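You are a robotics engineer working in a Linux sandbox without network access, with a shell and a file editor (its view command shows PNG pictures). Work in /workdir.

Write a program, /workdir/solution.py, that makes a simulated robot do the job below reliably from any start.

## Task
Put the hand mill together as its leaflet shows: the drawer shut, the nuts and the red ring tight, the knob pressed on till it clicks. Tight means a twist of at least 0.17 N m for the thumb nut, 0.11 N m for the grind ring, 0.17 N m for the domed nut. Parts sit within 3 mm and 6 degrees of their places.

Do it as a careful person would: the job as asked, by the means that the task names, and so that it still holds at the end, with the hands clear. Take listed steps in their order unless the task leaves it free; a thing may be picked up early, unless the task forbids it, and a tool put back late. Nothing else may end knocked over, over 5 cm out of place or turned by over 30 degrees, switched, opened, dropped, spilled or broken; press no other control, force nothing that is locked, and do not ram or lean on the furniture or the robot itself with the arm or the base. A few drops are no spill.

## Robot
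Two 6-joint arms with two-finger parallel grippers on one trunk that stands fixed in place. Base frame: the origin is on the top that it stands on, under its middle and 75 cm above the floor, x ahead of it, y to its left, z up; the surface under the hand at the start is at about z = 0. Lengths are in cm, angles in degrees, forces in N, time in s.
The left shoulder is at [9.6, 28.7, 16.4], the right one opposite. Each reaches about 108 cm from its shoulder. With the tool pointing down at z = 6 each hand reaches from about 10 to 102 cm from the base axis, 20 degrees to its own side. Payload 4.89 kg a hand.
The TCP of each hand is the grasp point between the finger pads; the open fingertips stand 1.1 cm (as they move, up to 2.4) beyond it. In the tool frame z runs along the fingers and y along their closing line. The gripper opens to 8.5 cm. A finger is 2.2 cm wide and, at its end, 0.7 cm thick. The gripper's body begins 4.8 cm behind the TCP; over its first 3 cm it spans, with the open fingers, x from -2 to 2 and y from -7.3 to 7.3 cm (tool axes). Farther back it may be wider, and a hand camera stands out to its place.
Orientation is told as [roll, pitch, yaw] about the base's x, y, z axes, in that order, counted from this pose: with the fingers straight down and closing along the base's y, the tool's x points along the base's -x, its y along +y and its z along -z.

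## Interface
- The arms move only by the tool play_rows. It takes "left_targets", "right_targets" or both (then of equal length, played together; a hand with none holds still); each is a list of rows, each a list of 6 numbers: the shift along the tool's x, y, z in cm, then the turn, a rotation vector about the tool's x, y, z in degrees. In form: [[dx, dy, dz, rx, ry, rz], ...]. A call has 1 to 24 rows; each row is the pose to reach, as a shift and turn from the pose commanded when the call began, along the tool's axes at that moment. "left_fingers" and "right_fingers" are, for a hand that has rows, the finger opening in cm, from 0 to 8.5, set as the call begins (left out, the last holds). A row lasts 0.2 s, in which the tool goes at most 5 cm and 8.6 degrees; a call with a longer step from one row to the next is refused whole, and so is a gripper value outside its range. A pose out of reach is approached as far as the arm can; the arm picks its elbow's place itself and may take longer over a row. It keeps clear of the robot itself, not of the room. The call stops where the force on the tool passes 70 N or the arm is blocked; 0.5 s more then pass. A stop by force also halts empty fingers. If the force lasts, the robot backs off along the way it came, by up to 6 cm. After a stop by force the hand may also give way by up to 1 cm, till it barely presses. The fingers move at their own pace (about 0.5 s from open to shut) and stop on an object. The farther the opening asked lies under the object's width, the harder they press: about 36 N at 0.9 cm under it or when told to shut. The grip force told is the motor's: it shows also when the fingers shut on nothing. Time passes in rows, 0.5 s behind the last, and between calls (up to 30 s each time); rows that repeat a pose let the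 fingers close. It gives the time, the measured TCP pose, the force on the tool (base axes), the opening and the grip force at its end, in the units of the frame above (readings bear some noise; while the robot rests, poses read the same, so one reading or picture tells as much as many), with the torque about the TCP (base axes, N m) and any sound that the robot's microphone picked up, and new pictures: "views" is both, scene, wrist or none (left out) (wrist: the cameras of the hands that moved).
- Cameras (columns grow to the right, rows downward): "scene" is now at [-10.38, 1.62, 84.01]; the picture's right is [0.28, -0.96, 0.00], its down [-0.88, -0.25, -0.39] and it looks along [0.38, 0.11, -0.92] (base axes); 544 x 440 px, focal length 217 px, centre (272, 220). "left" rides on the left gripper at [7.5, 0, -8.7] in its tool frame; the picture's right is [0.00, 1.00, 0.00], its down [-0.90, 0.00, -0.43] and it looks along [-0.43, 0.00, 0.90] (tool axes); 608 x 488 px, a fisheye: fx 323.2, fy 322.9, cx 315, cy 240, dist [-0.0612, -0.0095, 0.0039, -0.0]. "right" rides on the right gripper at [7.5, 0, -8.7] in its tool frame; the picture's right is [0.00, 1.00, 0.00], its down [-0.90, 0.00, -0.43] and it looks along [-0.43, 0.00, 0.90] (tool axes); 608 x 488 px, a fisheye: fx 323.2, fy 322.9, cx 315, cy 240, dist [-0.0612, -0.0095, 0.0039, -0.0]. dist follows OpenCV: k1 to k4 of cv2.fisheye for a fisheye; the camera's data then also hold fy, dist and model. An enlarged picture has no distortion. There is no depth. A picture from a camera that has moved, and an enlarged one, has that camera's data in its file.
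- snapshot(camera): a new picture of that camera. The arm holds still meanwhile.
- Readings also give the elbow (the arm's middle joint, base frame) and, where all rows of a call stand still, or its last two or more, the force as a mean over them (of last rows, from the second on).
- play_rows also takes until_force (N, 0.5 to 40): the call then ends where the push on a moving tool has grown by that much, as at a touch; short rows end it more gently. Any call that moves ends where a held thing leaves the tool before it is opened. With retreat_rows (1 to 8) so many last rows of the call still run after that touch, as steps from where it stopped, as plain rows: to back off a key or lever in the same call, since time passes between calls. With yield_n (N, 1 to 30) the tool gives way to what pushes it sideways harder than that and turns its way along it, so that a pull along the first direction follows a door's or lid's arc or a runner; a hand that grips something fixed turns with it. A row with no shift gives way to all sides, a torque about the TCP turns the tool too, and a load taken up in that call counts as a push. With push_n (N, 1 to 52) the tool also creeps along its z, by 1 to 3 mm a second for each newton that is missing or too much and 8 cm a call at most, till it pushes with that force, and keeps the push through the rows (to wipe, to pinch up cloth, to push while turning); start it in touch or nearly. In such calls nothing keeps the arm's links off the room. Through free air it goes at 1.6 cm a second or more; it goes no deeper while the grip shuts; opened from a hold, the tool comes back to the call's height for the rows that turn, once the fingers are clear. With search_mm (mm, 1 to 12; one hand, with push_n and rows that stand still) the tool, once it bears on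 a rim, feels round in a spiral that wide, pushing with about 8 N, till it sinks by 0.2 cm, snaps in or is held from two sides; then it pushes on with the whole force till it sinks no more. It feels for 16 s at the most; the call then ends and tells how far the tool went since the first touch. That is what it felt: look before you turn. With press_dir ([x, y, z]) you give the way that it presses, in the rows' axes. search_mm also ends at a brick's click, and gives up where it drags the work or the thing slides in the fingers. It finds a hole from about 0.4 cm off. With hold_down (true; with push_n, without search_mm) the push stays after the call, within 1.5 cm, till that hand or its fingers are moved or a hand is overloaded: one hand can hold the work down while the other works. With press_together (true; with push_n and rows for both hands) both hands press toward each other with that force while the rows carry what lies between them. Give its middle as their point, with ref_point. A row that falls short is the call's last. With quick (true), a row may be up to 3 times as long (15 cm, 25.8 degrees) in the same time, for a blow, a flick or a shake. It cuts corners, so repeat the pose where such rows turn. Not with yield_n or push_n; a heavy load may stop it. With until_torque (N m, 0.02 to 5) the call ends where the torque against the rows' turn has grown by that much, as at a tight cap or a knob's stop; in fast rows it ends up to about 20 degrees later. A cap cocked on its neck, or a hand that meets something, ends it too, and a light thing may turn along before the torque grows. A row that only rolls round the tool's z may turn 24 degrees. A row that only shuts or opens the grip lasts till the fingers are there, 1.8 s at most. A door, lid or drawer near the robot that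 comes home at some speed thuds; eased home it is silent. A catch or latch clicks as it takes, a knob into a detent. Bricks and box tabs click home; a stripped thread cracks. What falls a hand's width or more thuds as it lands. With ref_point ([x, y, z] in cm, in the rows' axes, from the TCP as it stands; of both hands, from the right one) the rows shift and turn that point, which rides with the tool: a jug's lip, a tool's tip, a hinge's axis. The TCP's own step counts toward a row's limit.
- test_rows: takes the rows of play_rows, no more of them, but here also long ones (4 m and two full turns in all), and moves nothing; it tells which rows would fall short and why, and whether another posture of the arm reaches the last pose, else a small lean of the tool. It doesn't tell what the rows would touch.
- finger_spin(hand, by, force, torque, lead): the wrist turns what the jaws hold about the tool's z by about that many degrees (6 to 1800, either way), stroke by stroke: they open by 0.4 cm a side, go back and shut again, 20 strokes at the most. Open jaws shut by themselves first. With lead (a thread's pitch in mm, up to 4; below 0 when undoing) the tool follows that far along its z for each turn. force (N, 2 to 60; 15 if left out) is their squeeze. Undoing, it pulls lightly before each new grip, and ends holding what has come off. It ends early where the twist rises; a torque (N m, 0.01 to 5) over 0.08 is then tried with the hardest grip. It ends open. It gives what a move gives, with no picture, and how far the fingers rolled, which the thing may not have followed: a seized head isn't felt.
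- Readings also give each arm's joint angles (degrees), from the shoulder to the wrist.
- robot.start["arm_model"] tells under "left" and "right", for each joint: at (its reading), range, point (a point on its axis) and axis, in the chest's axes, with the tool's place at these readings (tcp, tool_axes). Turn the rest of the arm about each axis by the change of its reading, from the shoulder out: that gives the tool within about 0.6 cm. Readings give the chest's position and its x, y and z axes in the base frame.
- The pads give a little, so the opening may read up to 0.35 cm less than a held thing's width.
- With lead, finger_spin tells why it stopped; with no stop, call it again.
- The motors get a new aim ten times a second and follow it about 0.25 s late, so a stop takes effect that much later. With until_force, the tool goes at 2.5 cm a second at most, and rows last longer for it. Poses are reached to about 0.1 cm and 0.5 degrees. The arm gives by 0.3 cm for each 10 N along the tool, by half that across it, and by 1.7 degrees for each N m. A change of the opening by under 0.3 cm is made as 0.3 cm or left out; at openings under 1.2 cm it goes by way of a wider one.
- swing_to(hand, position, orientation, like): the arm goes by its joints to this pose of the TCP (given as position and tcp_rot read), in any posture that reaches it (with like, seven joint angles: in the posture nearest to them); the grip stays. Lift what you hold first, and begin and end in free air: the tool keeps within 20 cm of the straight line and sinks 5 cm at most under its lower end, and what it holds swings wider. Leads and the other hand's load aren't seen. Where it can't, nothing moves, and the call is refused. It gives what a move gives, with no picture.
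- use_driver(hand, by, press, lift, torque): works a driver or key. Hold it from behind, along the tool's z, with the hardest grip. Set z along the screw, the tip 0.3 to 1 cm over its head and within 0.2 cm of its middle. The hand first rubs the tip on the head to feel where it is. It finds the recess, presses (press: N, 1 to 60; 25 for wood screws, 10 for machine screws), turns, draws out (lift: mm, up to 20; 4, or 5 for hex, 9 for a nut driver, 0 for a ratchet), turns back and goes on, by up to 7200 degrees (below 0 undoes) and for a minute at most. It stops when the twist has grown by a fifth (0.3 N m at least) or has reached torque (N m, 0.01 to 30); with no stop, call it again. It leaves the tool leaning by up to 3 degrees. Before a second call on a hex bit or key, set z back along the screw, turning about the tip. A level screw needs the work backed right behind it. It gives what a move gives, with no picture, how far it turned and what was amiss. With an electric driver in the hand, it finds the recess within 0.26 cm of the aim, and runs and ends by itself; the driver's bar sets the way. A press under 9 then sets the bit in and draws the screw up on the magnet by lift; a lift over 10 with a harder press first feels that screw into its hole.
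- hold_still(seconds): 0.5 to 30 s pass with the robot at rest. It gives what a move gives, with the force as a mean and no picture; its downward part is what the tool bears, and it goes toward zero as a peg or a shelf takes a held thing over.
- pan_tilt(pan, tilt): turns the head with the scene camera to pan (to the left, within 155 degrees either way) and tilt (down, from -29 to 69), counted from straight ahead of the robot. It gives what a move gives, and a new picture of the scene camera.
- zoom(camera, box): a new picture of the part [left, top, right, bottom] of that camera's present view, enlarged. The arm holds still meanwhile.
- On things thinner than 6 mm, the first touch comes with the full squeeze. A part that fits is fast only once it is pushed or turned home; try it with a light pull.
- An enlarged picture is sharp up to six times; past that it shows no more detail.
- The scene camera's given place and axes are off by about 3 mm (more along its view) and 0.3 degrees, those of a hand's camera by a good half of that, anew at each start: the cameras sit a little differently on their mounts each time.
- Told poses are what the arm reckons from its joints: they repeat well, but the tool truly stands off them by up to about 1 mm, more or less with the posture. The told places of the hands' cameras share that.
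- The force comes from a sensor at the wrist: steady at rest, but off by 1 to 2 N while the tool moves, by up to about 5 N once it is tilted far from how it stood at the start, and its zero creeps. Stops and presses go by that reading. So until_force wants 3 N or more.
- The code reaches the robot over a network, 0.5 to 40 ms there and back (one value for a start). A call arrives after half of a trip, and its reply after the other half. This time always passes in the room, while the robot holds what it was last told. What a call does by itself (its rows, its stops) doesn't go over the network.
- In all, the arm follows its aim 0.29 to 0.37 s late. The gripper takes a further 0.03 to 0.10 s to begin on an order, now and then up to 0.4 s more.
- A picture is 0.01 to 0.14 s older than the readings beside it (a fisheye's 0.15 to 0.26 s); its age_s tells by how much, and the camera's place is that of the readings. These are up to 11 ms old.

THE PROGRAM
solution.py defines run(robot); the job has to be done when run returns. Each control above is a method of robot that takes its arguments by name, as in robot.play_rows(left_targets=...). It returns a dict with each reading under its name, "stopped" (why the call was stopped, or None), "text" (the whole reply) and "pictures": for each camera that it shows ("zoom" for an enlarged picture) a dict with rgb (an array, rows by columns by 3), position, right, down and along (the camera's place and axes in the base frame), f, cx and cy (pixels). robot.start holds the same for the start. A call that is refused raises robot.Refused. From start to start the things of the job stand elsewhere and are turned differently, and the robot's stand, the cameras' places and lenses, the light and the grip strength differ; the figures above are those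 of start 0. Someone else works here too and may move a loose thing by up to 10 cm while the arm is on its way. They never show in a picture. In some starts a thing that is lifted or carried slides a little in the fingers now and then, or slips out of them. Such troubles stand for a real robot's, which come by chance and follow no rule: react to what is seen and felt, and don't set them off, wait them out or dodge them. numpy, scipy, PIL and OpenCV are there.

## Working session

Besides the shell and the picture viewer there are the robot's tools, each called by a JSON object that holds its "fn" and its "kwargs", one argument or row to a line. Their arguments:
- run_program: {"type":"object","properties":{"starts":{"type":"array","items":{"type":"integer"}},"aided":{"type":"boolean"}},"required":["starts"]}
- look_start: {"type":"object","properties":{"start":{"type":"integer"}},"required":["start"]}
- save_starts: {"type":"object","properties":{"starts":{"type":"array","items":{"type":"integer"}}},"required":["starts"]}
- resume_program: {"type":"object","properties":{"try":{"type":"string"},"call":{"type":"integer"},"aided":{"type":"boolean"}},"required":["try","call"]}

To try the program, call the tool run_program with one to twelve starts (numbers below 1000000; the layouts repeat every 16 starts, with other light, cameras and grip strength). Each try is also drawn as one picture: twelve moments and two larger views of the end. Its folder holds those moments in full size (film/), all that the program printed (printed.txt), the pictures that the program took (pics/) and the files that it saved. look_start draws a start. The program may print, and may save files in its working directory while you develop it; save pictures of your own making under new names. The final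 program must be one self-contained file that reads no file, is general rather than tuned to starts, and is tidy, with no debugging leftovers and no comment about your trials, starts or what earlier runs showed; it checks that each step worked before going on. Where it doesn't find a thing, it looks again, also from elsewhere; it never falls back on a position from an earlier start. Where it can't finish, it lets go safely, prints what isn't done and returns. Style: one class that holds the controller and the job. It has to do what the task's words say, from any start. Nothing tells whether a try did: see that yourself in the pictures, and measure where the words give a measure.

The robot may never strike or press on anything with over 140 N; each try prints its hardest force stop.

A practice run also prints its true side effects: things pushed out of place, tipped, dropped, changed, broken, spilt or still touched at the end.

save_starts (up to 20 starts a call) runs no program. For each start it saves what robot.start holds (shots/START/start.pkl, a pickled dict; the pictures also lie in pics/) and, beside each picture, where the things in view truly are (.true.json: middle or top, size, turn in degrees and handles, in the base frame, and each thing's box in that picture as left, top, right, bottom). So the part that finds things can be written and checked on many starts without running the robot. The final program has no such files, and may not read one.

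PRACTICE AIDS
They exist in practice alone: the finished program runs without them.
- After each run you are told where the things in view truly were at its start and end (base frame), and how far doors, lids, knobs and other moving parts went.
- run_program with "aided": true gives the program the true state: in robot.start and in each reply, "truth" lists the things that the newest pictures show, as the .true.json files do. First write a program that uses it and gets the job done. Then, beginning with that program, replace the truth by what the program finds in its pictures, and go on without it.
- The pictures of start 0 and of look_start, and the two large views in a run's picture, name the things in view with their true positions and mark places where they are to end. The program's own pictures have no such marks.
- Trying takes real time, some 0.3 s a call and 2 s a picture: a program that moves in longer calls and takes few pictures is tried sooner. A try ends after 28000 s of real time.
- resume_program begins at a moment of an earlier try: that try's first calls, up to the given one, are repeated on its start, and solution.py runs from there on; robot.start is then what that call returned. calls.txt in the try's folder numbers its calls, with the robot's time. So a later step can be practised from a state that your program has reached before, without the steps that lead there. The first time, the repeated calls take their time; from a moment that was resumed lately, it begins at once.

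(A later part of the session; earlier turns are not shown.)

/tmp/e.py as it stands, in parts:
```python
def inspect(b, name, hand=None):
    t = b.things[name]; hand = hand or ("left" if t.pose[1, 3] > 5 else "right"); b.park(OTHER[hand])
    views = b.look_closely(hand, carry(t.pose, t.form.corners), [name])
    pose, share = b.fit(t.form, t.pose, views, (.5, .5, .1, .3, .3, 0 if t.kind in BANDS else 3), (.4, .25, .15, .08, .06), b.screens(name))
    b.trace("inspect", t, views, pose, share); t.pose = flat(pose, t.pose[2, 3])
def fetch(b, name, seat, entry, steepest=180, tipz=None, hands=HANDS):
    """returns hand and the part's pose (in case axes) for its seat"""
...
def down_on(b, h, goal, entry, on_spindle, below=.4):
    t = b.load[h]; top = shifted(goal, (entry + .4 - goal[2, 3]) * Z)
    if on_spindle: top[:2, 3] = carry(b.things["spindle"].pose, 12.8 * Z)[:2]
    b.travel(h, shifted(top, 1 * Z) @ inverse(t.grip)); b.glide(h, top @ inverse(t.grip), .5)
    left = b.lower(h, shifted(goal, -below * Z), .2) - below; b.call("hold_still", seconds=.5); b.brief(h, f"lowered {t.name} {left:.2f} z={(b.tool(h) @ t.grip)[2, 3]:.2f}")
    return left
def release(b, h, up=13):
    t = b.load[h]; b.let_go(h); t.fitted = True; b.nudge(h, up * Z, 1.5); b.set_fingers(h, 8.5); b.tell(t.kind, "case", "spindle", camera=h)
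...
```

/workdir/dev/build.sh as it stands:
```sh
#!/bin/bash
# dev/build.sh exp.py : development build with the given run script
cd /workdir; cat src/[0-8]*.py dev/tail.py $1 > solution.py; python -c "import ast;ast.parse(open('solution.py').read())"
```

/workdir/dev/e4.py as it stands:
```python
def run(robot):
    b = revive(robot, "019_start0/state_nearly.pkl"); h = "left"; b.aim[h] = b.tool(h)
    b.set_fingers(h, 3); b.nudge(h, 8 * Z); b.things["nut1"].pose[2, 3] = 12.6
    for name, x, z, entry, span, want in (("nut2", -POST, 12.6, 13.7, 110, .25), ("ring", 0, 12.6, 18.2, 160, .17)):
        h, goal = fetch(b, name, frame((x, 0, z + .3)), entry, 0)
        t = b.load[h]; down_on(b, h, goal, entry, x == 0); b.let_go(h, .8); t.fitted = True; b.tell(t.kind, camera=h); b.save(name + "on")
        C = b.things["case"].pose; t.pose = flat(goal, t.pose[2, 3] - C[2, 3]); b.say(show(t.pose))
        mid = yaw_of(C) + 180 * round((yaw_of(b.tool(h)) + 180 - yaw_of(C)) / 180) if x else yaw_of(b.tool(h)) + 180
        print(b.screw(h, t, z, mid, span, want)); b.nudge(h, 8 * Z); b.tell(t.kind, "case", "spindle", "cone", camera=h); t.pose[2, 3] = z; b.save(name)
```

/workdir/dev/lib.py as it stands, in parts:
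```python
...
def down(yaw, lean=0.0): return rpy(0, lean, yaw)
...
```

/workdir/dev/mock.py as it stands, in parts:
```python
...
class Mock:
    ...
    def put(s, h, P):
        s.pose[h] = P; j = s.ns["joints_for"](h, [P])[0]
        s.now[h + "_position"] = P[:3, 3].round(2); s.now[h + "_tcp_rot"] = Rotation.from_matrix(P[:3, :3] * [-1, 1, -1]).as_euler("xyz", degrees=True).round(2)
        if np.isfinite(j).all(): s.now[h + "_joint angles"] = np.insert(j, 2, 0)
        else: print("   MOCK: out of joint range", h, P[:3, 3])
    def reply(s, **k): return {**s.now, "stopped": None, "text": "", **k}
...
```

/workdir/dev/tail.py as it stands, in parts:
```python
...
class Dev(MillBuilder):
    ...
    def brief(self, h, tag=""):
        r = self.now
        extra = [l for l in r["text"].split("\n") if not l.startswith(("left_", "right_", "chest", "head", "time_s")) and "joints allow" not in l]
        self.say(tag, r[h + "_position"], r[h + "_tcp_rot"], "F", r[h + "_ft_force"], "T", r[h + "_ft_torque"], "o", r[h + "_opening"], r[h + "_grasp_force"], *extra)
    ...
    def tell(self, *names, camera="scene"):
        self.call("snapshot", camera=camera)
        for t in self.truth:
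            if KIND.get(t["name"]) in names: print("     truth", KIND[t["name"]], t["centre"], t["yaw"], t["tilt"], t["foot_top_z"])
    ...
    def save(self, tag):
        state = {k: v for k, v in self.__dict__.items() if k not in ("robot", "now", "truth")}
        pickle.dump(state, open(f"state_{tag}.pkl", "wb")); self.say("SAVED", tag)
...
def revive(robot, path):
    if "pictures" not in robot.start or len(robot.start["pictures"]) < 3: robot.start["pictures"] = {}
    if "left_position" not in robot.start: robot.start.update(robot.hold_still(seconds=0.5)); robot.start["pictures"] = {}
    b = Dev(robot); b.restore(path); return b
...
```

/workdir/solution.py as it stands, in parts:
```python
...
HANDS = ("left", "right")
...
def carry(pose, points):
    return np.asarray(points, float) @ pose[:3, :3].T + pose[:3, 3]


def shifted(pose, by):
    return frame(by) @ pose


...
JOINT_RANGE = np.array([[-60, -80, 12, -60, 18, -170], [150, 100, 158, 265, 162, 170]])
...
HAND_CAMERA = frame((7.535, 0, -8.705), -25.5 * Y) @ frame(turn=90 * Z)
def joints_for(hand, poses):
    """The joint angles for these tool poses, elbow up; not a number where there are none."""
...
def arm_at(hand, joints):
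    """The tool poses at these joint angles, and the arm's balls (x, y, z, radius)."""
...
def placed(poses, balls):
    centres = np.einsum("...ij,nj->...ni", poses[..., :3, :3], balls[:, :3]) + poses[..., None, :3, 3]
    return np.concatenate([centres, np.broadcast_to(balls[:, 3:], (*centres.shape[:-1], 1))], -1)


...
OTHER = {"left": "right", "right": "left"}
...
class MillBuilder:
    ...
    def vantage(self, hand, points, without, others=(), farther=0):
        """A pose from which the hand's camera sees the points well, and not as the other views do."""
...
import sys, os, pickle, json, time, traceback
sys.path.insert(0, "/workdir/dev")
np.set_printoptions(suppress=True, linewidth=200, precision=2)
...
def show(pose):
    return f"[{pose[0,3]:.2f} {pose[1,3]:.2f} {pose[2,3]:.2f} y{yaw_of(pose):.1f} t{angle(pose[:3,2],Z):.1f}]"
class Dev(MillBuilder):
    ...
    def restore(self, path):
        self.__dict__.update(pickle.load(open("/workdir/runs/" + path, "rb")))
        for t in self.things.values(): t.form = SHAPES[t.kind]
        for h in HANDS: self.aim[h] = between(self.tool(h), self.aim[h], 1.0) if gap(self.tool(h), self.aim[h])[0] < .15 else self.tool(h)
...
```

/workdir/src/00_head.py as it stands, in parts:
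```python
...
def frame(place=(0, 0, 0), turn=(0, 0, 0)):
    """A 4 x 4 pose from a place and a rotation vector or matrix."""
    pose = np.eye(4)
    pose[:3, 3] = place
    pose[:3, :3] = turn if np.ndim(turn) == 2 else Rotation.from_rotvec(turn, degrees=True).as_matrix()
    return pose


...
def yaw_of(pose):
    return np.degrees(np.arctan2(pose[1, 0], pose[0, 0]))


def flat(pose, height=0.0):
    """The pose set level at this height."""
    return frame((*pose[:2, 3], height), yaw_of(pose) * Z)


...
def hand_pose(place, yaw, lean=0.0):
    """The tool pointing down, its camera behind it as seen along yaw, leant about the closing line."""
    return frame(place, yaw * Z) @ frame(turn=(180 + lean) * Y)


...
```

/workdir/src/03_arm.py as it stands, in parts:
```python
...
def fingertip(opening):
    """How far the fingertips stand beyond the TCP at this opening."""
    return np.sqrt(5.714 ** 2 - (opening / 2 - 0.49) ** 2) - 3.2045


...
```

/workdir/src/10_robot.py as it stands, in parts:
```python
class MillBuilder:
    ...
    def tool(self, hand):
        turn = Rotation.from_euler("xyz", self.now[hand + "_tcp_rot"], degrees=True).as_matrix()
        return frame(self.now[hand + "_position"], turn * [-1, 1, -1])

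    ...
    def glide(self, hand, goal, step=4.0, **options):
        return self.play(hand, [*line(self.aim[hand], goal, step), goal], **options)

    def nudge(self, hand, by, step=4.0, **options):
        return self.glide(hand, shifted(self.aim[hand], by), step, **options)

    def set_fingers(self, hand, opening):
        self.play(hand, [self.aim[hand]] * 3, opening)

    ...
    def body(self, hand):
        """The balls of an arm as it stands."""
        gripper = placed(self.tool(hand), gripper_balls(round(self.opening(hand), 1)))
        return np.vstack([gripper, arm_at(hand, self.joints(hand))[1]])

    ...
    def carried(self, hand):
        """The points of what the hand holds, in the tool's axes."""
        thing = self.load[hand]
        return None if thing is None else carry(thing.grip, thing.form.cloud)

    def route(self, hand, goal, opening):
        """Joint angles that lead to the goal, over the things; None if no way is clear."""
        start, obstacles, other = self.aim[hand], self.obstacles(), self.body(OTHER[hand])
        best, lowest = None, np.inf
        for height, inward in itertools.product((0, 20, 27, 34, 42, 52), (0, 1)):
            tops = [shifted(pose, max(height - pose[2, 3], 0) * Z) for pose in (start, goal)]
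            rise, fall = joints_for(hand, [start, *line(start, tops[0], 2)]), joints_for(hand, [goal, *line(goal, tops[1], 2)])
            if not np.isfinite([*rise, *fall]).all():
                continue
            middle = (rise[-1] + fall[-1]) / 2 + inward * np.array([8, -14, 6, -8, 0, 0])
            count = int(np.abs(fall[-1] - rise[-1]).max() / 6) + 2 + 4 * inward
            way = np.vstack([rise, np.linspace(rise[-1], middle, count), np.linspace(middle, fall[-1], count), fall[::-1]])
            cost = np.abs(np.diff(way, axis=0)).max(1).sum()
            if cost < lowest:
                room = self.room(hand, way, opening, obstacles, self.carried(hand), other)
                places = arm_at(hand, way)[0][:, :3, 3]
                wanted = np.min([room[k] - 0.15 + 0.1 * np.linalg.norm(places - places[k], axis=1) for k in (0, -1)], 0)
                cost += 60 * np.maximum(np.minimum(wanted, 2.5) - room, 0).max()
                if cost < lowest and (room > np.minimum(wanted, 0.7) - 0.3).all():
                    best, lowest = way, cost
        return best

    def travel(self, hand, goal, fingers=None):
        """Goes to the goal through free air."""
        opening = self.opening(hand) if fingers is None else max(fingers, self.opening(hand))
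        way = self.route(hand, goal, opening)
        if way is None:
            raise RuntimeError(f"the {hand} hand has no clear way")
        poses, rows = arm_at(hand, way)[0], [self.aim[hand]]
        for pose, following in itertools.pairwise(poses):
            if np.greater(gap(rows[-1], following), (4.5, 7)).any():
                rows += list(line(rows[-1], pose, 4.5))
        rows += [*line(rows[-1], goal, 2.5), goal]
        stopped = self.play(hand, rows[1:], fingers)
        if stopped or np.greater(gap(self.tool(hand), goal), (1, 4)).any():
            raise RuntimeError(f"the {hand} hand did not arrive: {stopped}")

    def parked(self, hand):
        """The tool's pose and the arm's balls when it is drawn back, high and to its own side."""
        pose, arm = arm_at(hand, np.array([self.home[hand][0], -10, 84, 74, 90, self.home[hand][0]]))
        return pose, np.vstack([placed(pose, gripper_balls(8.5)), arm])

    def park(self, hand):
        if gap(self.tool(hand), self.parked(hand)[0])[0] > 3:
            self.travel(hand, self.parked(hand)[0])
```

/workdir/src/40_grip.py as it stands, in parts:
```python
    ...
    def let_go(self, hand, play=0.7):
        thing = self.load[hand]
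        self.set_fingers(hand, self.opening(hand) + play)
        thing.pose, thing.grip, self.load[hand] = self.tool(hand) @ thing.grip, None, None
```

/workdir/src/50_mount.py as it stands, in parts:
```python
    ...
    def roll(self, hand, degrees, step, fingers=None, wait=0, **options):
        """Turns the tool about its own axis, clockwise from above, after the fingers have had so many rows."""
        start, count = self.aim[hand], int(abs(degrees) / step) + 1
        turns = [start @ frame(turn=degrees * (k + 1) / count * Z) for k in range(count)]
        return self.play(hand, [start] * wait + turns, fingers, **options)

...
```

```bash
cd /workdir; python - <<'E'
s=open("src/10_robot.py").read()
a=s.index("    def route(self"); e=s.index("    def travel(self")
new='''    def route(self, hand, goal, opening):
        """Joint angles that lead to the goal: straight up, across, straight down. None if no way is clear."""
        obstacles, other, load = self.obstacles(), self.body(OTHER[hand]), self.carried(hand)
        marks = np.array([[0, 0, 0, 0], [7, 0, -9, 0], [0, 6, -6, 0]])

        def room_on(way):
            return self.room(hand, way, opening, obstacles, load, other)

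        def allowed(way, ends, growth):
            """The room to ask for on the way: what there is at its ends, and more with the distance from them."""
            places = placed(arm_at(hand, np.vstack([way, *(end[0] for end in ends)]))[0], marks)
            return np.min([room - 0.1 + growth * np.linalg.norm(places[:-2] - place, axis=-1).max(1)
                           for (_, room), place in zip(ends, places[-2:])], 0)
        shafts = []
        for pose in (self.aim[hand], goal):
            way = joints_for(hand, [shifted(pose, up * Z) for up in np.arange(0, 36, 1.5)])
            room = room_on(way)
            shafts.append(list(itertools.takewhile(lambda stop: stop[1] > max(min(room[0], 0.15) - 0.12, -8), zip(way, room))))
        stops = [[k for k in (0, 2, 5, 9, 14, 20) if k < len(shaft)] for shaft in shafts]
        bends = np.vstack([np.zeros(6), np.outer((1, 2), (8, -14, 6, -8, 0, 0)),
                           np.random.default_rng(0).normal((-5, -10, -5, 0, 0, 0), (18, 12, 15, 15, 10, 25), (30, 6))])
        options = []
        for i, j, k in itertools.product(*stops, range(len(bends))):
            first, last = shafts[0][i][0], shafts[1][j][0]
            middle = (first + last) / 2 + bends[k]
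            if np.less(JOINT_RANGE[0], middle).all() and np.less(middle, JOINT_RANGE[1]).all():
                options.append((2 * (i + j) + 2 * k + np.abs([first - middle, last - middle]).max(1).sum(), i, j, middle))
        best, lowest = None, np.inf
        for tried, (cost, i, j, middle) in enumerate(sorted(options, key=lambda option: option[0])):
            if cost >= lowest or (best is not None and tried > 60):
                break
            tops = shafts[0][i], shafts[1][j]
            way = np.vstack([np.linspace(a, b, int(np.abs(a - b).max() / 2.5) + 2)
                             for a, b in itertools.pairwise([tops[0][0], middle, tops[1][0]])])
            least = np.minimum(allowed(way, tops, 0.15), 0.8)
            if (room_on(way[2::5]) > least[2::5]).all() and ((room := room_on(way)) > least).all():
                cost += 40 * max((np.minimum(allowed(way, (shafts[0][0], shafts[1][0]), 0.1), 2.5) - room).max(), 0)
                if cost < lowest:
                    rise, fall = ([joints for joints, _ in shaft[:k + 1]] for shaft, k in zip(shafts, (i, j)))
                    best, lowest = np.vstack([rise, way, fall[::-1]]), cost
        return best

'''
open("src/10_robot.py","w").write(s[:a]+new+s[e:])
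E
cat dev/common.py dev/e4.py > /tmp/e.py; dev/build.sh /tmp/e.py
cat > /tmp/t.py <<'E'
import sys; sys.path.insert(0,"/workdir/dev")
exec(open("/workdir/solution.py").read())
from mock import Mock
m=Mock(globals()); b=Dev(m); b.restore("019_start0/state_nearly.pkl")
for h in HANDS: m.put(h,b.parked(h)[0]); b.now=m.reply(); b.aim[h]=b.tool(h)
for h in HANDS:
  b.park(OTHER[h])
  for n in ("nut2","ring","dome","collar","case","knob"):
    t=b.things[n]; P=carry(t.pose,t.form.corners); views=[]
    for k in range(2):
        t0=time.time(); g=b.vantage(h,P,[n],views); t1=time.time(); s0=b.now["time_s"]
        b.travel(h,g,8.5); views.append(Record(pose=g@HAND_CAMERA)); print(h,n,show(g),"%.2f %.2f"%(t1-t0,time.time()-t1), "%.1f"%(b.now["time_s"]-s0))
E
python /tmp/t.py
```

```text
left nut2 [22.95 -0.84 7.87 y100.0 t180.0] 0.03 0.40 4.5
left nut2 [22.40 0.49 8.01 y-160.0 t166.0] 0.03 0.36 4.5
left ring [22.56 -12.10 7.87 y180.0 t180.0] 0.02 0.08 1.7
left ring [19.73 -12.60 7.87 y20.0 t180.0] 0.03 0.16 7.6
left dome [50.87 -3.07 8.02 y60.0 t180.0] 0.02 0.09 3.3
left dome [51.30 -1.69 8.16 y160.0 t166.0] 0.03 0.16 4.1
left collar [12.55 -14.59 7.72 y100.0 t166.0] 0.05 0.09 4.1
left collar [12.90 -14.79 7.72 y20.0 t166.0] 0.03 0.23 3.7
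left case [32.77 10.96 21.58 y80.0 t180.0] 0.59 0.09 3.5
left case [27.94 7.92 20.81 y-160.0 t166.0] 0.41 0.11 4.3
left knob [29.92 -27.04 8.67 y140.0 t180.0] 0.02 0.09 3.1
left knob [27.43 -25.60 8.67 y-20.0 t180.0] 0.03 0.46 8.0
right nut2 [23.43 1.87 7.87 y-120.0 t180.0] 0.02 0.23 5.3
right nut2 [22.95 -0.84 7.87 y100.0 t180.0] 0.03 0.99 6.2
right ring [24.26 -12.10 7.31 y180.0 t166.0] 0.05 0.11 3.5
right ring [22.25 -5.59 17.03 y80.0 t166.0] 0.08 1.01 4.1
right dome [52.97 -2.30 8.02 y160.0 t180.0] 0.03 0.10 3.5
right dome [50.48 -0.86 8.02 y-40.0 t180.0] 0.03 0.51 7.6Traceback (most recent call last):
  File "/tmp/t.py", line 11, in <module>
    t0=time.time(); g=b.vantage(h,P,[n],views); t1=time.time(); s0=b.now["time_s"]
                      ~~~~~~~~~^^^^^^^^^^^^^^^
  File "<string>", line 762, in vantage
RuntimeError: the right hand has no place to look from
```

```bash
cd /workdir; sed -i 's/("left" if t.pose\[1, 3\] > 5 else "right")/("left" if t.pose[1, 3] > 5 or t.pose[0, 3] < 25 else "right")/' dev/common.py; cat dev/common.py dev/e4.py > /tmp/e.py; dev/build.sh /tmp/e.py
```

```text
(no output)
```

{"fn": "resume_program", "kwargs": {
  "try": "020_start0",
  "call": 337,
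  "aided": true
}}

```text
start 0: the program ran to its end; ended at 879 s after 132 calls; force stops 0; side effects: none; picture: runs/022_start0/film.png
truly, at the start (base frame, cm): mill case middle [32.0, 9.6, 6.9], turned -90.0 degrees; grounds drawer middle [14.9, 19.7, 1.9], turned 104.0 degrees; mill spindle middle [40.3, -19.5, 6.8], turned -90.0 degrees; cone burr middle [47.2, 18.5, 0.9], turned -140.0 degrees; ring burr middle [37.9, 22.3, 0.9], turned 6.0 degrees; bean hopper middle [17.6, 33.6, 2.1], turned 178.0 degrees; bearing bridge middle [30.9, 36.1, 0.9], turned 14.0 degrees; mill spring middle [33.9, -5.8, 2.0], turned 103.0 degrees; mill crank middle [46.4, -14.7, 1.1], turned 82.0 degrees; thumb nut middle [43.5, 3.4, 0.7], turned 156.0 degrees; grind ring middle [21.1, -12.1, 0.7], turned -67.0 degrees; domed nut middle [51.6, -1.8, 0.9], turned 15.0 degrees; crank knob middle [28.8, -26.1, 1.5], turned 108.0 degrees; dispenser tap leaflet middle [64.2, -50.0, 13.3], turned -90.0 degrees; hand mill leaflet middle [64.2, 13.0, 13.3], turned -90.0 degrees; pizza box lid flap middle [38.5, 58.5, 0.2], turned to 0.0 degrees (shut 90.0, open 0.0)
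truly, at the end (base frame, cm): mill case middle [32.5, 9.7, 6.9], turned -92.0 degrees; grounds drawer middle [31.2, 9.7, 2.9], turned -91.0 degrees; mill spindle middle [32.5, 9.7, 11.8], turned -62.0 degrees; cone burr middle [32.5, 9.7, 7.5], turned -167.0 degrees; ring burr middle [32.5, 9.6, 7.5], turned 18.0 degrees; bean hopper middle [32.5, 9.6, 9.7], turned 166.0 degrees; bearing bridge middle [32.5, 9.7, 12.7], turned 89.0 degrees; mill spring middle [33.9, -5.8, 2.0], turned 103.0 degrees; spring collar middle [12.6, -14.9, 0.4], turned -154.0 degrees; mill crank middle [46.4, -14.7, 1.1], turned 82.0 degrees; thumb nut middle [32.4, 4.4, 13.3], turned 49.0 degrees; thumb nut middle [32.7, 15.0, 13.3], turned -25.0 degrees; grind ring middle [32.5, 9.7, 13.4], turned -39.0 degrees; domed nut middle [51.6, -1.8, 0.9], turned 15.0 degrees; crank knob middle [28.8, -26.1, 1.5], turned 108.0 degrees; mill parts board middle [34.8, -11.5, 1.1], turned -90.0 degrees
truly, parts that move: pizza box lid flap turns from 90 (shut) to 0 (open) degrees: 0 at the start, 0 to 0 on the way, 0 at the end
-0.    0.08  0.03] [ 0.05  0.03 -0.  ]
#363 798s/152 plan ring left lean 0 cost 0.8500000000000001 [21.10 -12.02 2.63 y53.0 t180.0] [32.71 9.54 15.61 y74.7 t179.9]
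#365 800s/153 last look ring [21.08 -12.04 0.00 y-67.0 t0.0] share 0.73 moved [-0.02 -0.02  0.  ] [ 0. -0. -0.]
#371 808s/157 in hand ring [21.06 -12.02 6.49 y-127.0 t0.0] share 0.70 moved [ 0.02 -0.01 -0.02] [-0.    0.01  0.  ]
#371 808s/157 held [21.09, -12.0, 9.17] [0.0, 0.0, -127.0] F [0.0, 0.3, -1.2] T [-0.03, 0.0, -0.03] o 3.36 35.7
#373 811s/159 mill case [32.51 9.73 0.09 y-91.5 t0.1] share 0.92 moved [-0.19  0.18  0.02] [ 0.   0.  -1.2]
#373 811s/159 tip spindle [32.51 9.72 5.42 y-31.5 t0.6] share 0.55 moved [ 0.01  0.   -0.  ] [ 0.16 -0.96  0.  ]
#374 811s/160 in hand ring [31.05 3.75 20.25 y-105.4 t0.1] share 0.68 moved [ 0.01  0.   -0.01] [-0.    0.02 -0.  ]
#379 822s/167 lowered ring 0.12 z=13.12 [32.52, 9.66, 15.77] [-0.3, 0.0, -106.4] F [0.2, 0.2, -0.1] T [0.0, 0.02, 0.0] o 3.36 35.4
     truth ring [32.5, 9.6, 13.8] -47.0 0 [13.1, 14.5]
#381 824s/169 SAVED ringon
#381 824s/169 [32.52 9.72 13.02 y-106.5 t0.0]
#383 831s/174 stroke 160 [32.49, 9.74, 15.86] [0.1, 0.1, 173.2] F [0.6, 0.4, -3.3] T [-0.05, 0.0, -0.03] o 3.4 35.9
#385 838s/177 stroke 320 [32.53, 9.74, 15.91] [0.1, 0.1, 173.6] F [0.0, 0.0, -0.3] T [0.08, 0.02, 0.01] o 3.4 34.9
#387 843s/181 stroke 480 [32.55, 9.73, 15.93] [0.0, 0.1, 173.4] F [-0.5, 0.6, -0.6] T [-0.06, -0.08, 0.02] o 3.4 36.1
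#390 850s/187 stroke 640 [32.53, 9.74, 15.75] [0.0, 0.1, 173.5] F [0.7, -0.3, -3.1] T [0.0, 0.01, -0.01] o 3.36 35.7
#392 857s/192 stroke 800 [32.51, 9.75, 15.92] [0.1, 0.2, 173.5] F [-0.6, 1.1, 1.8] T [-0.04, 0.04, -0.01] o 3.36 35.6
#395 864s/197 stroke 960 [32.57, 9.73, 15.68] [0.0, 0.2, 173.5] F [0.2, -0.5, -3.2] T [0.0, -0.07, -0.02] o 3.33 35.9
  STOP 397 play_rows stopped in row 8 (left hand): the torque grew by the amount asked; the commanded pose is now the measured one
#397 870s/201 stroke 1060 [32.52, 9.71, 15.67] [0.2, 0.1, -126.8] F [-0.2, 0.4, -0.7] T [0.01, 0.0, -0.1] o 3.36 35.6 stopped in row 8 (left hand): the torque grew by the amount asked; the commanded pose is now the measured one
#402 876s/206 felt [0.12 0.15 0.18] -0.01
(np.float64(2.945801215640203), 0.18000000000000002)
     truth case [32.5, 9.7, 6.9] -92.0 0 [0.0, 13.7]
     truth spindle [32.5, 9.7, 11.8] -62.0 0 [5.4, 18.2]
     truth cone [32.5, 9.7, 7.5] -167.0 0 [6.6, 8.4]
     truth ring [32.5, 9.7, 13.4] -39.0 0 [12.7, 14.1]
#405 879s/208 SAVED ring
```

```bash
cd /workdir; cat runs/022_start0/printed.txt | cut -c1-150 | head -90
```

```text
#279 611s/5 inspect nut2 [22.69 0.66 0.03 y12.0 t0.0] share 0.67 moved [-0.01  0.06  0.03] [-0. -0. -0.]
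#279 611s/5 plan nut2 right lean 0 cost 0.65 [22.69 0.66 2.73 y-123.0 t180.0] [32.48 14.88 15.72 y-134.3 t179.9]
#282 622s/10 last look nut2 [22.76 0.71 0.00 y12.0 t0.0] share 0.43 moved [0.07 0.06 0.  ] [0. 0. 0.]
#288 630s/14 in hand nut2 [22.79 0.65 6.46 y57.0 t0.3] share 0.46 moved [ 0.03 -0.01  0.01] [-0.   -0.01 -0.  ]
#288 630s/14 held [22.77, 0.73, 9.23] [-0.3, 0.1, 57.0] F [0.4, -0.9, -1.2] T [0.1, 0.05, -0.04] o 2.13 36.0
#290 632s/16 mill case [32.70 9.55 0.08 y-90.3 t0.1] share 0.86 moved [ 0.17 -0.05 -0.01] [ 0.    0.01 -1.04]
#290 632s/16 tip spindle [32.69 9.54 5.41 y-30.3 t0.4] share 0.60 moved [-0. -0.  0.] [-0.06  0.05  0.  ]
#291 632s/17 in hand nut2 [32.43 14.80 18.72 y46.0 t0.4] share 0.46 moved [-0.01 -0.01  0.  ] [-0. -0. -0.]
#295 638s/21 lowered nut2 0.25 z=13.23 [32.81, 14.98, 16.02] [0.0, 0.2, 44.7] F [-0.4, 0.3, 0.4] T [-0.03, -0.06, 0.0] o 2.13 35.9
     truth nut [32.6, 4.2, 13.3] 50.0 0 [12.6, 14.0]
     truth nut [32.7, 14.8, 13.9] -1.0 0 [13.2, 14.6]
#297 640s/22 SAVED nut2on
#297 640s/22 [32.74 14.84 13.14 y44.7 t0.0]
#299 646s/26 stroke 110 [32.65, 14.81, 16.12] [0.2, -0.1, 34.7] F [-1.7, 4.0, -0.4] T [-0.16, -0.16, 0.0] o 2.2 35.5
#301 651s/29 stroke 220 [32.65, 14.82, 16.11] [0.2, -0.4, 34.8] F [-0.9, 2.1, -0.3] T [0.18, -0.02, 0.0] o 2.13 36.1
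#303 656s/34 stroke 330 [32.64, 14.8, 16.1] [0.2, -0.4, 34.3] F [-1.5, 3.0, -0.3] T [0.06, -0.04, 0.01] o 2.2 35.2
#305 661s/37 stroke 440 [32.62, 14.85, 16.09] [0.2, -0.5, 35.1] F [-0.2, 3.6, -0.7] T [-0.12, 0.06, 0.01] o 2.2 35.4
#308 667s/41 stroke 550 [32.64, 14.86, 16.01] [0.1, -0.4, 34.5] F [-1.7, 3.4, 0.1] T [0.01, 0.01, 0.02] o 2.13 36.0
#310 672s/44 stroke 660 [32.64, 14.88, 16.04] [0.2, -0.4, 35.0] F [-2.2, 2.8, 0.1] T [-0.01, -0.03, 0.02] o 2.2 36.1
#312 677s/47 stroke 770 [32.64, 14.87, 16.1] [0.4, -0.6, 34.9] F [-1.0, 4.1, 0.7] T [0.07, 0.0, 0.03] o 2.2 35.7
#315 684s/52 stroke 880 [32.66, 14.91, 15.94] [0.0, -0.4, 35.0] F [-2.6, 3.6, -0.8] T [0.03, -0.05, 0.02] o 2.13 35.6
#317 689s/57 stroke 990 [32.62, 14.88, 15.93] [0.3, -0.4, 35.1] F [-1.2, 4.0, -0.2] T [0.11, -0.02, 0.0] o 2.2 35.7
#319 694s/62 stroke 1100 [32.62, 14.86, 15.95] [0.4, -0.5, 34.7] F [-1.7, 4.2, 1.0] T [0.1, -0.1, 0.02] o 2.17 36.0
#322 702s/67 stroke 1210 [32.62, 14.92, 15.87] [0.3, -0.3, 34.9] F [-1.1, 3.8, 0.8] T [0.01, -0.14, 0.0] o 2.13 35.3
#324 707s/71 stroke 1320 [32.65, 14.89, 15.9] [0.4, -0.4, 34.7] F [-2.9, 3.8, 0.7] T [0.1, -0.01, 0.02] o 2.2 35.6
#326 712s/76 stroke 1430 [32.64, 14.89, 15.84] [0.4, -0.4, 35.0] F [-1.1, 4.6, -0.4] T [0.27, 0.03, 0.01] o 2.17 36.1
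#328 718s/82 stroke 1540 [32.65, 14.92, 15.87] [0.3, -0.5, 35.0] F [-0.3, 3.1, 0.6] T [0.29, 0.11, 0.01] o 2.13 35.7
#331 727s/90 stroke 1650 [32.66, 14.91, 15.72] [0.2, -0.3, 34.8] F [-2.0, 3.8, -0.1] T [-0.17, -0.04, 0.01] o 2.2 36.1
#333 734s/97 stroke 1760 [32.65, 14.93, 15.73] [0.3, -0.3, 34.9] F [-1.0, 4.3, -0.2] T [0.12, -0.11, 0.0] o 2.17 35.7
#335 742s/106 stroke 1870 [32.66, 14.87, 15.76] [0.5, -0.4, 34.8] F [-1.8, 3.9, -0.9] T [0.16, -0.09, 0.02] o 2.13 35.4
#338 750s/114 stroke 1980 [32.64, 14.93, 15.62] [0.2, -0.4, 34.5] F [-2.3, 4.3, 0.4] T [0.14, 0.01, 0.01] o 2.2 36.0
#340 759s/123 stroke 2090 [32.63, 14.88, 15.62] [0.3, -0.4, 34.8] F [-2.2, 4.6, 0.0] T [0.08, -0.22, 0.01] o 2.17 36.1
  STOP 342 play_rows stopped in row 13 (right hand): the torque grew by the amount asked; the commanded pose is now the measured one
#342 766s/130 stroke 2165 [32.62, 14.87, 15.6] [-0.1, -0.5, 69.8] F [-0.1, 1.1, 0.2] T [-0.02, -0.12, -0.08] o 2.13 35.6 stopped in row 13 (right hand
#354 778s/144 felt [0.08 0.12 0.09 0.01 0.1  0.14 0.17 0.16 0.24 0.3 ] -0.01
(np.float64(6.013417801438388), 0.3)
     truth case [32.6, 9.6, 6.9] -92.0 0 [0.0, 13.7]
     truth spindle [32.5, 9.6, 11.8] -62.0 0 [5.4, 18.2]
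     truth cone [32.5, 9.6, 7.5] -167.0 0 [6.6, 8.4]
     truth nut [32.4, 4.3, 13.3] 49.0 0 [12.6, 14.0]
     truth nut [32.7, 14.9, 13.3] -25.0 0 [12.6, 14.0]
#357 781s/146 SAVED nut2
#363 798s/152 inspect ring [21.10 -12.02 0.03 y-67.0 t0.1] share 0.74 moved [-0.    0.08  0.03] [ 0.05  0.03 -0.  ]
#363 798s/152 plan ring left lean 0 cost 0.8500000000000001 [21.10 -12.02 2.63 y53.0 t180.0] [32.71 9.54 15.61 y74.7 t179.9]
#365 800s/153 last look ring [21.08 -12.04 0.00 y-67.0 t0.0] share 0.73 moved [-0.02 -0.02  0.  ] [ 0. -0. -0.]
#371 808s/157 in hand ring [21.06 -12.02 6.49 y-127.0 t0.0] share 0.70 moved [ 0.02 -0.01 -0.02] [-0.    0.01  0.  ]
#371 808s/157 held [21.09, -12.0, 9.17] [0.0, 0.0, -127.0] F [0.0, 0.3, -1.2] T [-0.03, 0.0, -0.03] o 3.36 35.7
#373 811s/159 mill case [32.51 9.73 0.09 y-91.5 t0.1] share 0.92 moved [-0.19  0.18  0.02] [ 0.   0.  -1.2]
#373 811s/159 tip spindle [32.51 9.72 5.42 y-31.5 t0.6] share 0.55 moved [ 0.01  0.   -0.  ] [ 0.16 -0.96  0.  ]
#374 811s/160 in hand ring [31.05 3.75 20.25 y-105.4 t0.1] share 0.68 moved [ 0.01  0.   -0.01] [-0.    0.02 -0.  ]
#379 822s/167 lowered ring 0.12 z=13.12 [32.52, 9.66, 15.77] [-0.3, 0.0, -106.4] F [0.2, 0.2, -0.1] T [0.0, 0.02, 0.0] o 3.36 35.4
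     truth ring [32.5, 9.6, 13.8] -47.0 0 [13.1, 14.5]
#381 824s/169 SAVED ringon
#381 824s/169 [32.52 9.72 13.02 y-106.5 t0.0]
#383 831s/174 stroke 160 [32.49, 9.74, 15.86] [0.1, 0.1, 173.2] F [0.6, 0.4, -3.3] T [-0.05, 0.0, -0.03] o 3.4 35.9
#385 838s/177 stroke 320 [32.53, 9.74, 15.91] [0.1, 0.1, 173.6] F [0.0, 0.0, -0.3] T [0.08, 0.02, 0.01] o 3.4 34.9
#387 843s/181 stroke 480 [32.55, 9.73, 15.93] [0.0, 0.1, 173.4] F [-0.5, 0.6, -0.6] T [-0.06, -0.08, 0.02] o 3.4 36.1
#390 850s/187 stroke 640 [32.53, 9.74, 15.75] [0.0, 0.1, 173.5] F [0.7, -0.3, -3.1] T [0.0, 0.01, -0.01] o 3.36 35.7
#392 857s/192 stroke 800 [32.51, 9.75, 15.92] [0.1, 0.2, 173.5] F [-0.6, 1.1, 1.8] T [-0.04, 0.04, -0.01] o 3.36 35.6
#395 864s/197 stroke 960 [32.57, 9.73, 15.68] [0.0, 0.2, 173.5] F [0.2, -0.5, -3.2] T [0.0, -0.07, -0.02] o 3.33 35.9
  STOP 397 play_rows stopped in row 8 (left hand): the torque grew by the amount asked; the commanded pose is now the measured one
#397 870s/201 stroke 1060 [32.52, 9.71, 15.67] [0.2, 0.1, -126.8] F [-0.2, 0.4, -0.7] T [0.01, 0.0, -0.1] o 3.36 35.6 stopped in row 8 (left hand): th
#402 876s/206 felt [0.12 0.15 0.18] -0.01
(np.float64(2.945801215640203), 0.18000000000000002)
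     truth case [32.5, 9.7, 6.9] -92.0 0 [0.0, 13.7]
     truth spindle [32.5, 9.7, 11.8] -62.0 0 [5.4, 18.2]
     truth cone [32.5, 9.7, 7.5] -167.0 0 [6.6, 8.4]
     truth ring [32.5, 9.7, 13.4] -39.0 0 [12.7, 14.1]
#405 879s/208 SAVED ring
```

```bash
cd /workdir; tail -2 runs/022_start0/calls.txt
cat > dev/e4.py <<'E'
def run(robot):
    b = revive(robot, "022_start0/state_ring.pkl"); b.count = N0; b.things["ring"].pose[2, 3] = 12.7
    for name, z in (("spring", 14.1), ("collar", 15.3)):
        h, goal = fetch(b, name, frame((0, 0, z)), 18.2)
        t = b.load[h]; down_on(b, h, goal, 18.2, 1); release(b, h, 7); t.pose = flat(goal, z); b.save(name)
    C = b.things["case"].pose; S = b.things["spindle"].pose
    top = hand_pose(carry(S, (11.0 + fingertip(.7)) * Z), yaw_of(C) + 90)
    b.travel(h, shifted(top, 4 * Z), 2.0); b.glide(h, top, 1); b.set_fingers(h, 0); b.brief(h, "square"); b.tell("spindle", "case", camera=h)
    b.set_fingers(h, 2); b.nudge(h, 5 * Z); b.tell("spindle", camera=h); b.save("square")
    h, goal = fetch(b, "crank", frame((0, 0, 16.3)), 18.2)
    t = b.load[h]; down_on(b, h, goal, 18.2, 1); release(b, h, 7); t.pose = flat(goal, 16.3); b.save("crank")
    h, goal = fetch(b, "dome", frame((0, 0, 17.6)), 18.2, 0)
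    t = b.load[h]; down_on(b, h, goal, 18.2, 1); b.let_go(h, .8); t.fitted = True; b.tell("dome", "crank", camera=h); b.save("domeon")
    for k in range(4):
        b.roll(h, -80, 23, 3.2, 3); b.roll(h, 80, 23, 0, 3); b.brief(h); b.tell("dome", "crank", camera=h)
E
N=$(tail -1 runs/022_start0/calls.txt | cut -d' ' -f1); (cat dev/common.py; echo "N0=$N"; cat dev/e4.py) > /tmp/e.py; dev/build.sh /tmp/e.py; echo $N
```

```text
468 879.1 s play_rows
469 879.1 s snapshot
469
```

{"fn": "resume_program", "kwargs": {
  "try": "022_start0",
  "call": 469,
  "aided": true
}}

```text
start 0: the program ran to its end; ended at 1078 s after 119 calls; force stops 0; side effects: mill top nut is still touched; picture: runs/023_start0/film.png
truly, at the start (base frame, cm): mill case middle [32.0, 9.6, 6.9], turned -90.0 degrees; grounds drawer middle [14.9, 19.7, 1.9], turned 104.0 degrees; mill spindle middle [40.3, -19.5, 6.8], turned -90.0 degrees; cone burr middle [47.2, 18.5, 0.9], turned -140.0 degrees; ring burr middle [37.9, 22.3, 0.9], turned 6.0 degrees; bean hopper middle [17.6, 33.6, 2.1], turned 178.0 degrees; bearing bridge middle [30.9, 36.1, 0.9], turned 14.0 degrees; mill spring middle [33.9, -5.8, 2.0], turned 103.0 degrees; mill crank middle [46.4, -14.7, 1.1], turned 82.0 degrees; thumb nut middle [43.5, 3.4, 0.7], turned 156.0 degrees; grind ring middle [21.1, -12.1, 0.7], turned -67.0 degrees; domed nut middle [51.6, -1.8, 0.9], turned 15.0 degrees; crank knob middle [28.8, -26.1, 1.5], turned 108.0 degrees; dispenser tap leaflet middle [64.2, -50.0, 13.3], turned -90.0 degrees; hand mill leaflet middle [64.2, 13.0, 13.3], turned -90.0 degrees; pizza box lid flap middle [38.5, 58.5, 0.2], turned to 0.0 degrees (shut 90.0, open 0.0)
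truly, at the end (base frame, cm): mill case middle [32.5, 9.7, 6.9], turned -92.0 degrees; grounds drawer middle [31.2, 9.7, 2.9], turned -91.0 degrees; cone burr middle [32.6, 9.7, 7.5], turned -103.0 degrees; ring burr middle [32.5, 9.6, 7.5], turned 18.0 degrees; bean hopper middle [32.5, 9.6, 9.7], turned 166.0 degrees; bearing bridge middle [32.5, 9.7, 12.7], turned 89.0 degrees; mill spring middle [32.5, 9.6, 14.7], turned 104.0 degrees; spring collar middle [32.6, 9.6, 15.7], turned -124.0 degrees; mill crank middle [36.1, 8.3, 16.7], turned -19.0 degrees; thumb nut middle [32.4, 4.4, 13.3], turned 49.0 degrees; thumb nut middle [32.7, 15.0, 13.3], turned -25.0 degrees; grind ring middle [32.5, 9.7, 13.4], turned -39.0 degrees; domed nut middle [32.6, 9.5, 18.5], turned 53.0 degrees; crank knob middle [28.8, -26.1, 1.5], turned 108.0 degrees; mill parts board middle [34.8, -11.5, 1.1], turned -90.0 degrees; hand mill leaflet middle [64.2, 13.0, 13.3], turned -90.0 degrees
truly, parts that move: pizza box lid flap turns from 90 (shut) to 0 (open) degrees: 0 at the start, 0 to 0 on the way, 0 at the end
]
#544 1006s/258 in hand crank [32.67 18.66 23.31 y-91.3 t0.4] share 0.75 moved [ 0.01 -0.01 -0.01] [-0.    0.07  0.15]
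#548 1014s/262 lowered crank -0.07 z=16.33 [32.5, 7.19, 18.95] [-0.1, -0.1, 88.7] F [-0.4, -1.0, 0.7] T [0.14, -0.06, 0.0] o 1.2 36.1
     truth case [32.5, 9.7, 6.9] -92.0 0 [0.0, 13.7]
     truth spindle [32.5, 9.6, 11.8] -92.0 1 [5.4, 18.2]
     truth crank [32.4, 5.8, 16.7] -92.0 12 [14.7, 18.7]
#552 1019s/265 SAVED crank
#557 1030s/269 inspect dome [51.69 -1.74 0.00 y15.0 t0.0] share 0.60 moved [0.09 0.06 0.  ] [0. 0. 0.]
#557 1030s/269 plan dome left lean 0 cost 0.65 [51.69 -1.74 2.72 y135.0 t180.0] [32.62 9.70 20.42 y133.5 t179.9]
#561 1042s/273 last look dome [51.54 -1.78 -0.00 y15.0 t0.0] share 0.56 moved [-0.15 -0.05 -0.  ] [-0. -0. -0.]
#567 1050s/277 in hand dome [51.58 -1.83 6.53 y-45.2 t0.1] share 0.63 moved [-0.09  0.   -0.02] [ 0.   -0.02  0.  ]
#567 1050s/277 held [51.57, -1.77, 9.26] [-0.1, 0.1, -45.3] F [-0.6, -0.1, -1.6] T [0.04, -0.08, -0.01] o 2.39 35.5
#569 1053s/278 mill case [32.40 9.79 0.08 y-91.4 t0.1] share 0.91 moved [-0.19  0.07 -0.02] [0.   0.   0.05]
#569 1053s/278 tip spindle [32.40 9.77 5.41 y-31.4 t0.8] share 0.61 moved [-0.    0.01  0.  ] [ 1.3   0.64 -0.  ]
#570 1053s/279 in hand dome [36.67 5.25 20.22 y-46.3 t0.2] share 0.67 moved [ 0.01 -0.   -0.01] [ 0.   -0.02  0.  ]
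#574 1059s/284 lowered dome -0.10 z=17.58 [32.48, 9.7, 20.27] [0.2, 0.0, -46.3] F [3.0, 0.9, -1.1] T [0.06, -0.2, 0.01] o 2.39 36.2
     truth crank [32.4, 5.9, 16.7] -92.0 11 [14.7, 18.7]
     truth dome [32.5, 9.6, 18.5] 14.0 0 [17.6, 19.3]
#576 1060s/286 SAVED domeon
#578 1064s/289  [32.44, 9.72, 20.25] [0.1, 0.3, -46.5] F [-0.4, 0.5, -0.9] T [-0.01, -0.08, 0.02] o 2.36 35.6
     truth crank [28.8, 8.9, 16.7] -169.0 11 [14.7, 18.7]
     truth dome [32.5, 9.6, 18.5] -67.0 0 [17.6, 19.3]
#581 1069s/294  [32.45, 9.75, 20.26] [0.0, 0.0, -46.3] F [-1.0, 0.5, -0.7] T [-0.02, -0.16, 0.0] o 2.36 36.2
     truth crank [31.0, 13.1, 16.7] 112.0 11 [14.7, 18.7]
     truth dome [32.5, 9.7, 18.5] -147.0 0 [17.6, 19.3]
#584 1074s/299  [32.48, 9.78, 20.25] [0.0, 0.1, -46.4] F [0.4, 1.0, -0.7] T [0.01, -0.3, -0.01] o 2.39 35.5
     truth crank [35.5, 11.9, 16.7] 36.0 11 [14.7, 18.7]
     truth dome [32.5, 9.7, 18.5] 133.0 0 [17.6, 19.3]
#587 1078s/304  [32.4, 9.77, 20.33] [0.2, 0.2, -46.3] F [-0.3, 1.5, 1.8] T [0.02, 0.0, 0.02] o 2.36 36.2
     truth crank [36.1, 8.3, 16.7] -19.0 11 [14.7, 18.7]
     truth dome [32.6, 9.5, 18.5] 53.0 1 [17.6, 19.3]
```

```bash
cd /workdir; cat runs/023_start0/printed.txt | cut -c1-170 | head -52
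```

```text
#474 891s/195 inspect spring [33.97 -5.75 1.41 y103.0 t0.0] share 0.60 moved [0.07 0.05 0.01] [ 0.01 -0.01  0.  ]
#474 891s/197 plan spring left lean 0 cost 0.8500000000000001 [33.97 -5.75 4.05 y133.0 t180.0] [32.53 9.72 16.85 y133.5 t179.9]
#478 902s/201 last look spring [33.97 -5.75 1.40 y103.0 t0.0] share 0.54 moved [-0. -0. -0.] [-0.  0. -0.]
#484 910s/204 in hand spring [33.97 -5.80 7.90 y-46.9 t0.3] share 0.59 moved [-0.06 -0.    0.  ] [-0.   -0.01 -0.  ]
#484 910s/204 held [33.97, -5.74, 10.59] [-0.2, -0.2, -46.9] F [-0.4, -0.1, -1.1] T [0.03, -0.06, 0.0] o 1.52 35.2
#486 912s/206 mill case [32.39 9.75 0.10 y-90.9 t0.1] share 0.86 moved [-0.12  0.02  0.  ] [-0.    0.    0.63]
#486 912s/206 tip spindle [32.39 9.74 5.43 y-30.9 t0.3] share 0.58 moved [-0. -0.  0.] [-0.1   0.84  0.  ]
#487 912s/207 in hand spring [34.63 7.42 20.28 y-46.4 t0.2] share 0.61 moved [ 0.  0. -0.] [0.   0.01 0.  ]
#492 923s/214 lowered spring -0.16 z=14.04 [32.44, 9.77, 16.74] [0.0, 0.1, -45.9] F [0.2, -0.1, -0.2] T [0.03, -0.04, 0.02] o 1.52 35.7
     truth case [32.5, 9.7, 6.9] -92.0 0 [0.0, 13.7]
     truth spindle [32.5, 9.7, 11.8] -62.0 0 [5.4, 18.2]
     truth spring [32.4, 9.7, 14.7] 104.0 0 [14.1, 15.3]
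#496 928s/217 SAVED spring
#501 940s/222 inspect collar [12.61 -14.86 0.09 y-154.0 t0.0] share 0.92 moved [0.01 0.04 0.09] [-0.01 -0.    0.  ]
#501 940s/222 plan collar left lean 0 cost 1.1 [12.61 -14.86 2.70 y-169.0 t180.0] [32.41 9.74 18.09 y-135.9 t179.9]
#503 942s/223 last look collar [12.63 -14.85 0.00 y-154.0 t0.0] share 0.93 moved [0.01 0.02 0.  ] [ 0. -0. -0.]
#509 950s/227 in hand collar [12.68 -14.80 6.54 y11.0 t0.3] share 0.83 moved [-0.07 -0.    0.  ] [-0.   -0.02  0.  ]
#509 950s/227 held [12.66, -14.83, 9.22] [0.3, -0.2, 10.9] F [-0.2, -0.1, -0.5] T [0.03, -0.02, -0.01] o 2.17 35.9
#511 954s/229 mill case [32.42 9.73 0.08 y-91.4 t0.1] share 0.93 moved [ 0.02 -0.03 -0.02] [-0.    0.   -0.48]
#511 954s/229 tip spindle [32.41 9.71 5.41 y-31.4 t0.3] share 0.60 moved [ 0. -0.  0.] [-0.36  0.03 -0.  ]
#512 954s/230 in hand collar [36.63 14.07 20.27 y44.1 t0.4] share 0.76 moved [-0.01  0.    0.01] [-0. -0.  0.]
#516 963s/236 lowered collar -0.14 z=15.24 [32.46, 9.73, 17.91] [0.2, 0.1, 43.5] F [-0.8, 0.1, -0.7] T [-0.02, -0.12, 0.0] o 2.17 36.0
     truth case [32.5, 9.7, 6.9] -92.0 0 [0.0, 13.7]
     truth spindle [32.5, 9.7, 11.8] -62.0 0 [5.4, 18.2]
     truth collar [32.5, 9.6, 15.7] -122.0 0 [15.3, 16.2]
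#520 968s/238 SAVED collar
#523 974s/241 square [32.51, 9.7, 18.95] [0.1, -0.2, -1.4] F [0.2, 0.5, 0.0] T [-0.04, 0.03, 0.03] o 0.72 35.6
     truth case [32.5, 9.7, 6.9] -92.0 0 [0.0, 13.7]
     truth spindle [32.5, 9.7, 11.8] -93.0 0 [5.4, 18.2]
     truth spindle [32.5, 9.7, 11.8] -92.0 0 [5.4, 18.2]
#527 976s/243 SAVED square
#532 988s/247 inspect crank [46.00 -18.27 0.04 y82.1 t0.2] share 0.69 moved [0.11 0.05 0.04] [-0.18 -0.1   0.05]
#532 988s/248 plan crank right lean 0 cost 1.1 [46.36 -15.69 2.71 y82.1 t180.0] [32.37 7.11 19.09 y-91.4 t179.9]
#534 990s/249 last look crank [45.99 -18.27 0.01 y82.1 t0.0] share 0.70 moved [-0.01 -0.    0.01] [-0.01  0.01  0.09]
#540 998s/253 in hand crank [45.98 -18.28 6.61 y82.1 t0.1] share 0.78 moved [ 0.04 -0.01 -0.06] [-0.01 -0.24 -0.16]
#540 998s/253 held [46.31, -15.71, 9.2] [0.0, 0.2, -98.1] F [-0.9, -0.4, -2.0] T [0.03, -0.13, -0.04] o 1.2 35.6
#543 1006s/257 mill case [32.59 9.71 0.10 y-91.5 t0.1] share 0.91 moved [ 0.18 -0.01  0.02] [-0.    0.   -0.07]
#543 1006s/257 tip spindle [32.60 9.69 5.43 y-31.4 t0.7] share 0.60 moved [ 0. -0.  0.] [-0.4  -0.63  0.  ]
#544 1006s/258 in hand crank [32.67 18.66 23.31 y-91.3 t0.4] share 0.75 moved [ 0.01 -0.01 -0.01] [-0.    0.07  0.15]
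#548 1014s/262 lowered crank -0.07 z=16.33 [32.5, 7.19, 18.95] [-0.1, -0.1, 88.7] F [-0.4, -1.0, 0.7] T [0.14, -0.06, 0.0] o 1.2 36.1
     truth case [32.5, 9.7, 6.9] -92.0 0 [0.0, 13.7]
     truth spindle [32.5, 9.6, 11.8] -92.0 1 [5.4, 18.2]
     truth crank [32.4, 5.8, 16.7] -92.0 12 [14.7, 18.7]
#552 1019s/265 SAVED crank
#557 1030s/269 inspect dome [51.69 -1.74 0.00 y15.0 t0.0] share 0.60 moved [0.09 0.06 0.  ] [0. 0. 0.]
#557 1030s/269 plan dome left lean 0 cost 0.65 [51.69 -1.74 2.72 y135.0 t180.0] [32.62 9.70 20.42 y133.5 t179.9]
#561 1042s/273 last look dome [51.54 -1.78 -0.00 y15.0 t0.0] share 0.56 moved [-0.15 -0.05 -0.  ] [-0. -0. -0.]
#567 1050s/277 in hand dome [51.58 -1.83 6.53 y-45.2 t0.1] share 0.63 moved [-0.09  0.   -0.02] [ 0.   -0.02  0.  ]
#567 1050s/277 held [51.57, -1.77, 9.26] [-0.1, 0.1, -45.3] F [-0.6, -0.1, -1.6] T [0.04, -0.08, -0.01] o 2.39 35.5
#569 1053s/278 mill case [32.40 9.79 0.08 y-91.4 t0.1] share 0.91 moved [-0.19  0.07 -0.02] [0.   0.   0.05]
#569 1053s/278 tip spindle [32.40 9.77 5.41 y-31.4 t0.8] share 0.61 moved [-0.    0.01  0.  ] [ 1.3   0.64 -0.  ]
#570 1053s/279 in hand dome [36.67 5.25 20.22 y-46.3 t0.2] share 0.67 moved [ 0.01 -0.   -0.01] [ 0.   -0.02  0.  ]
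```

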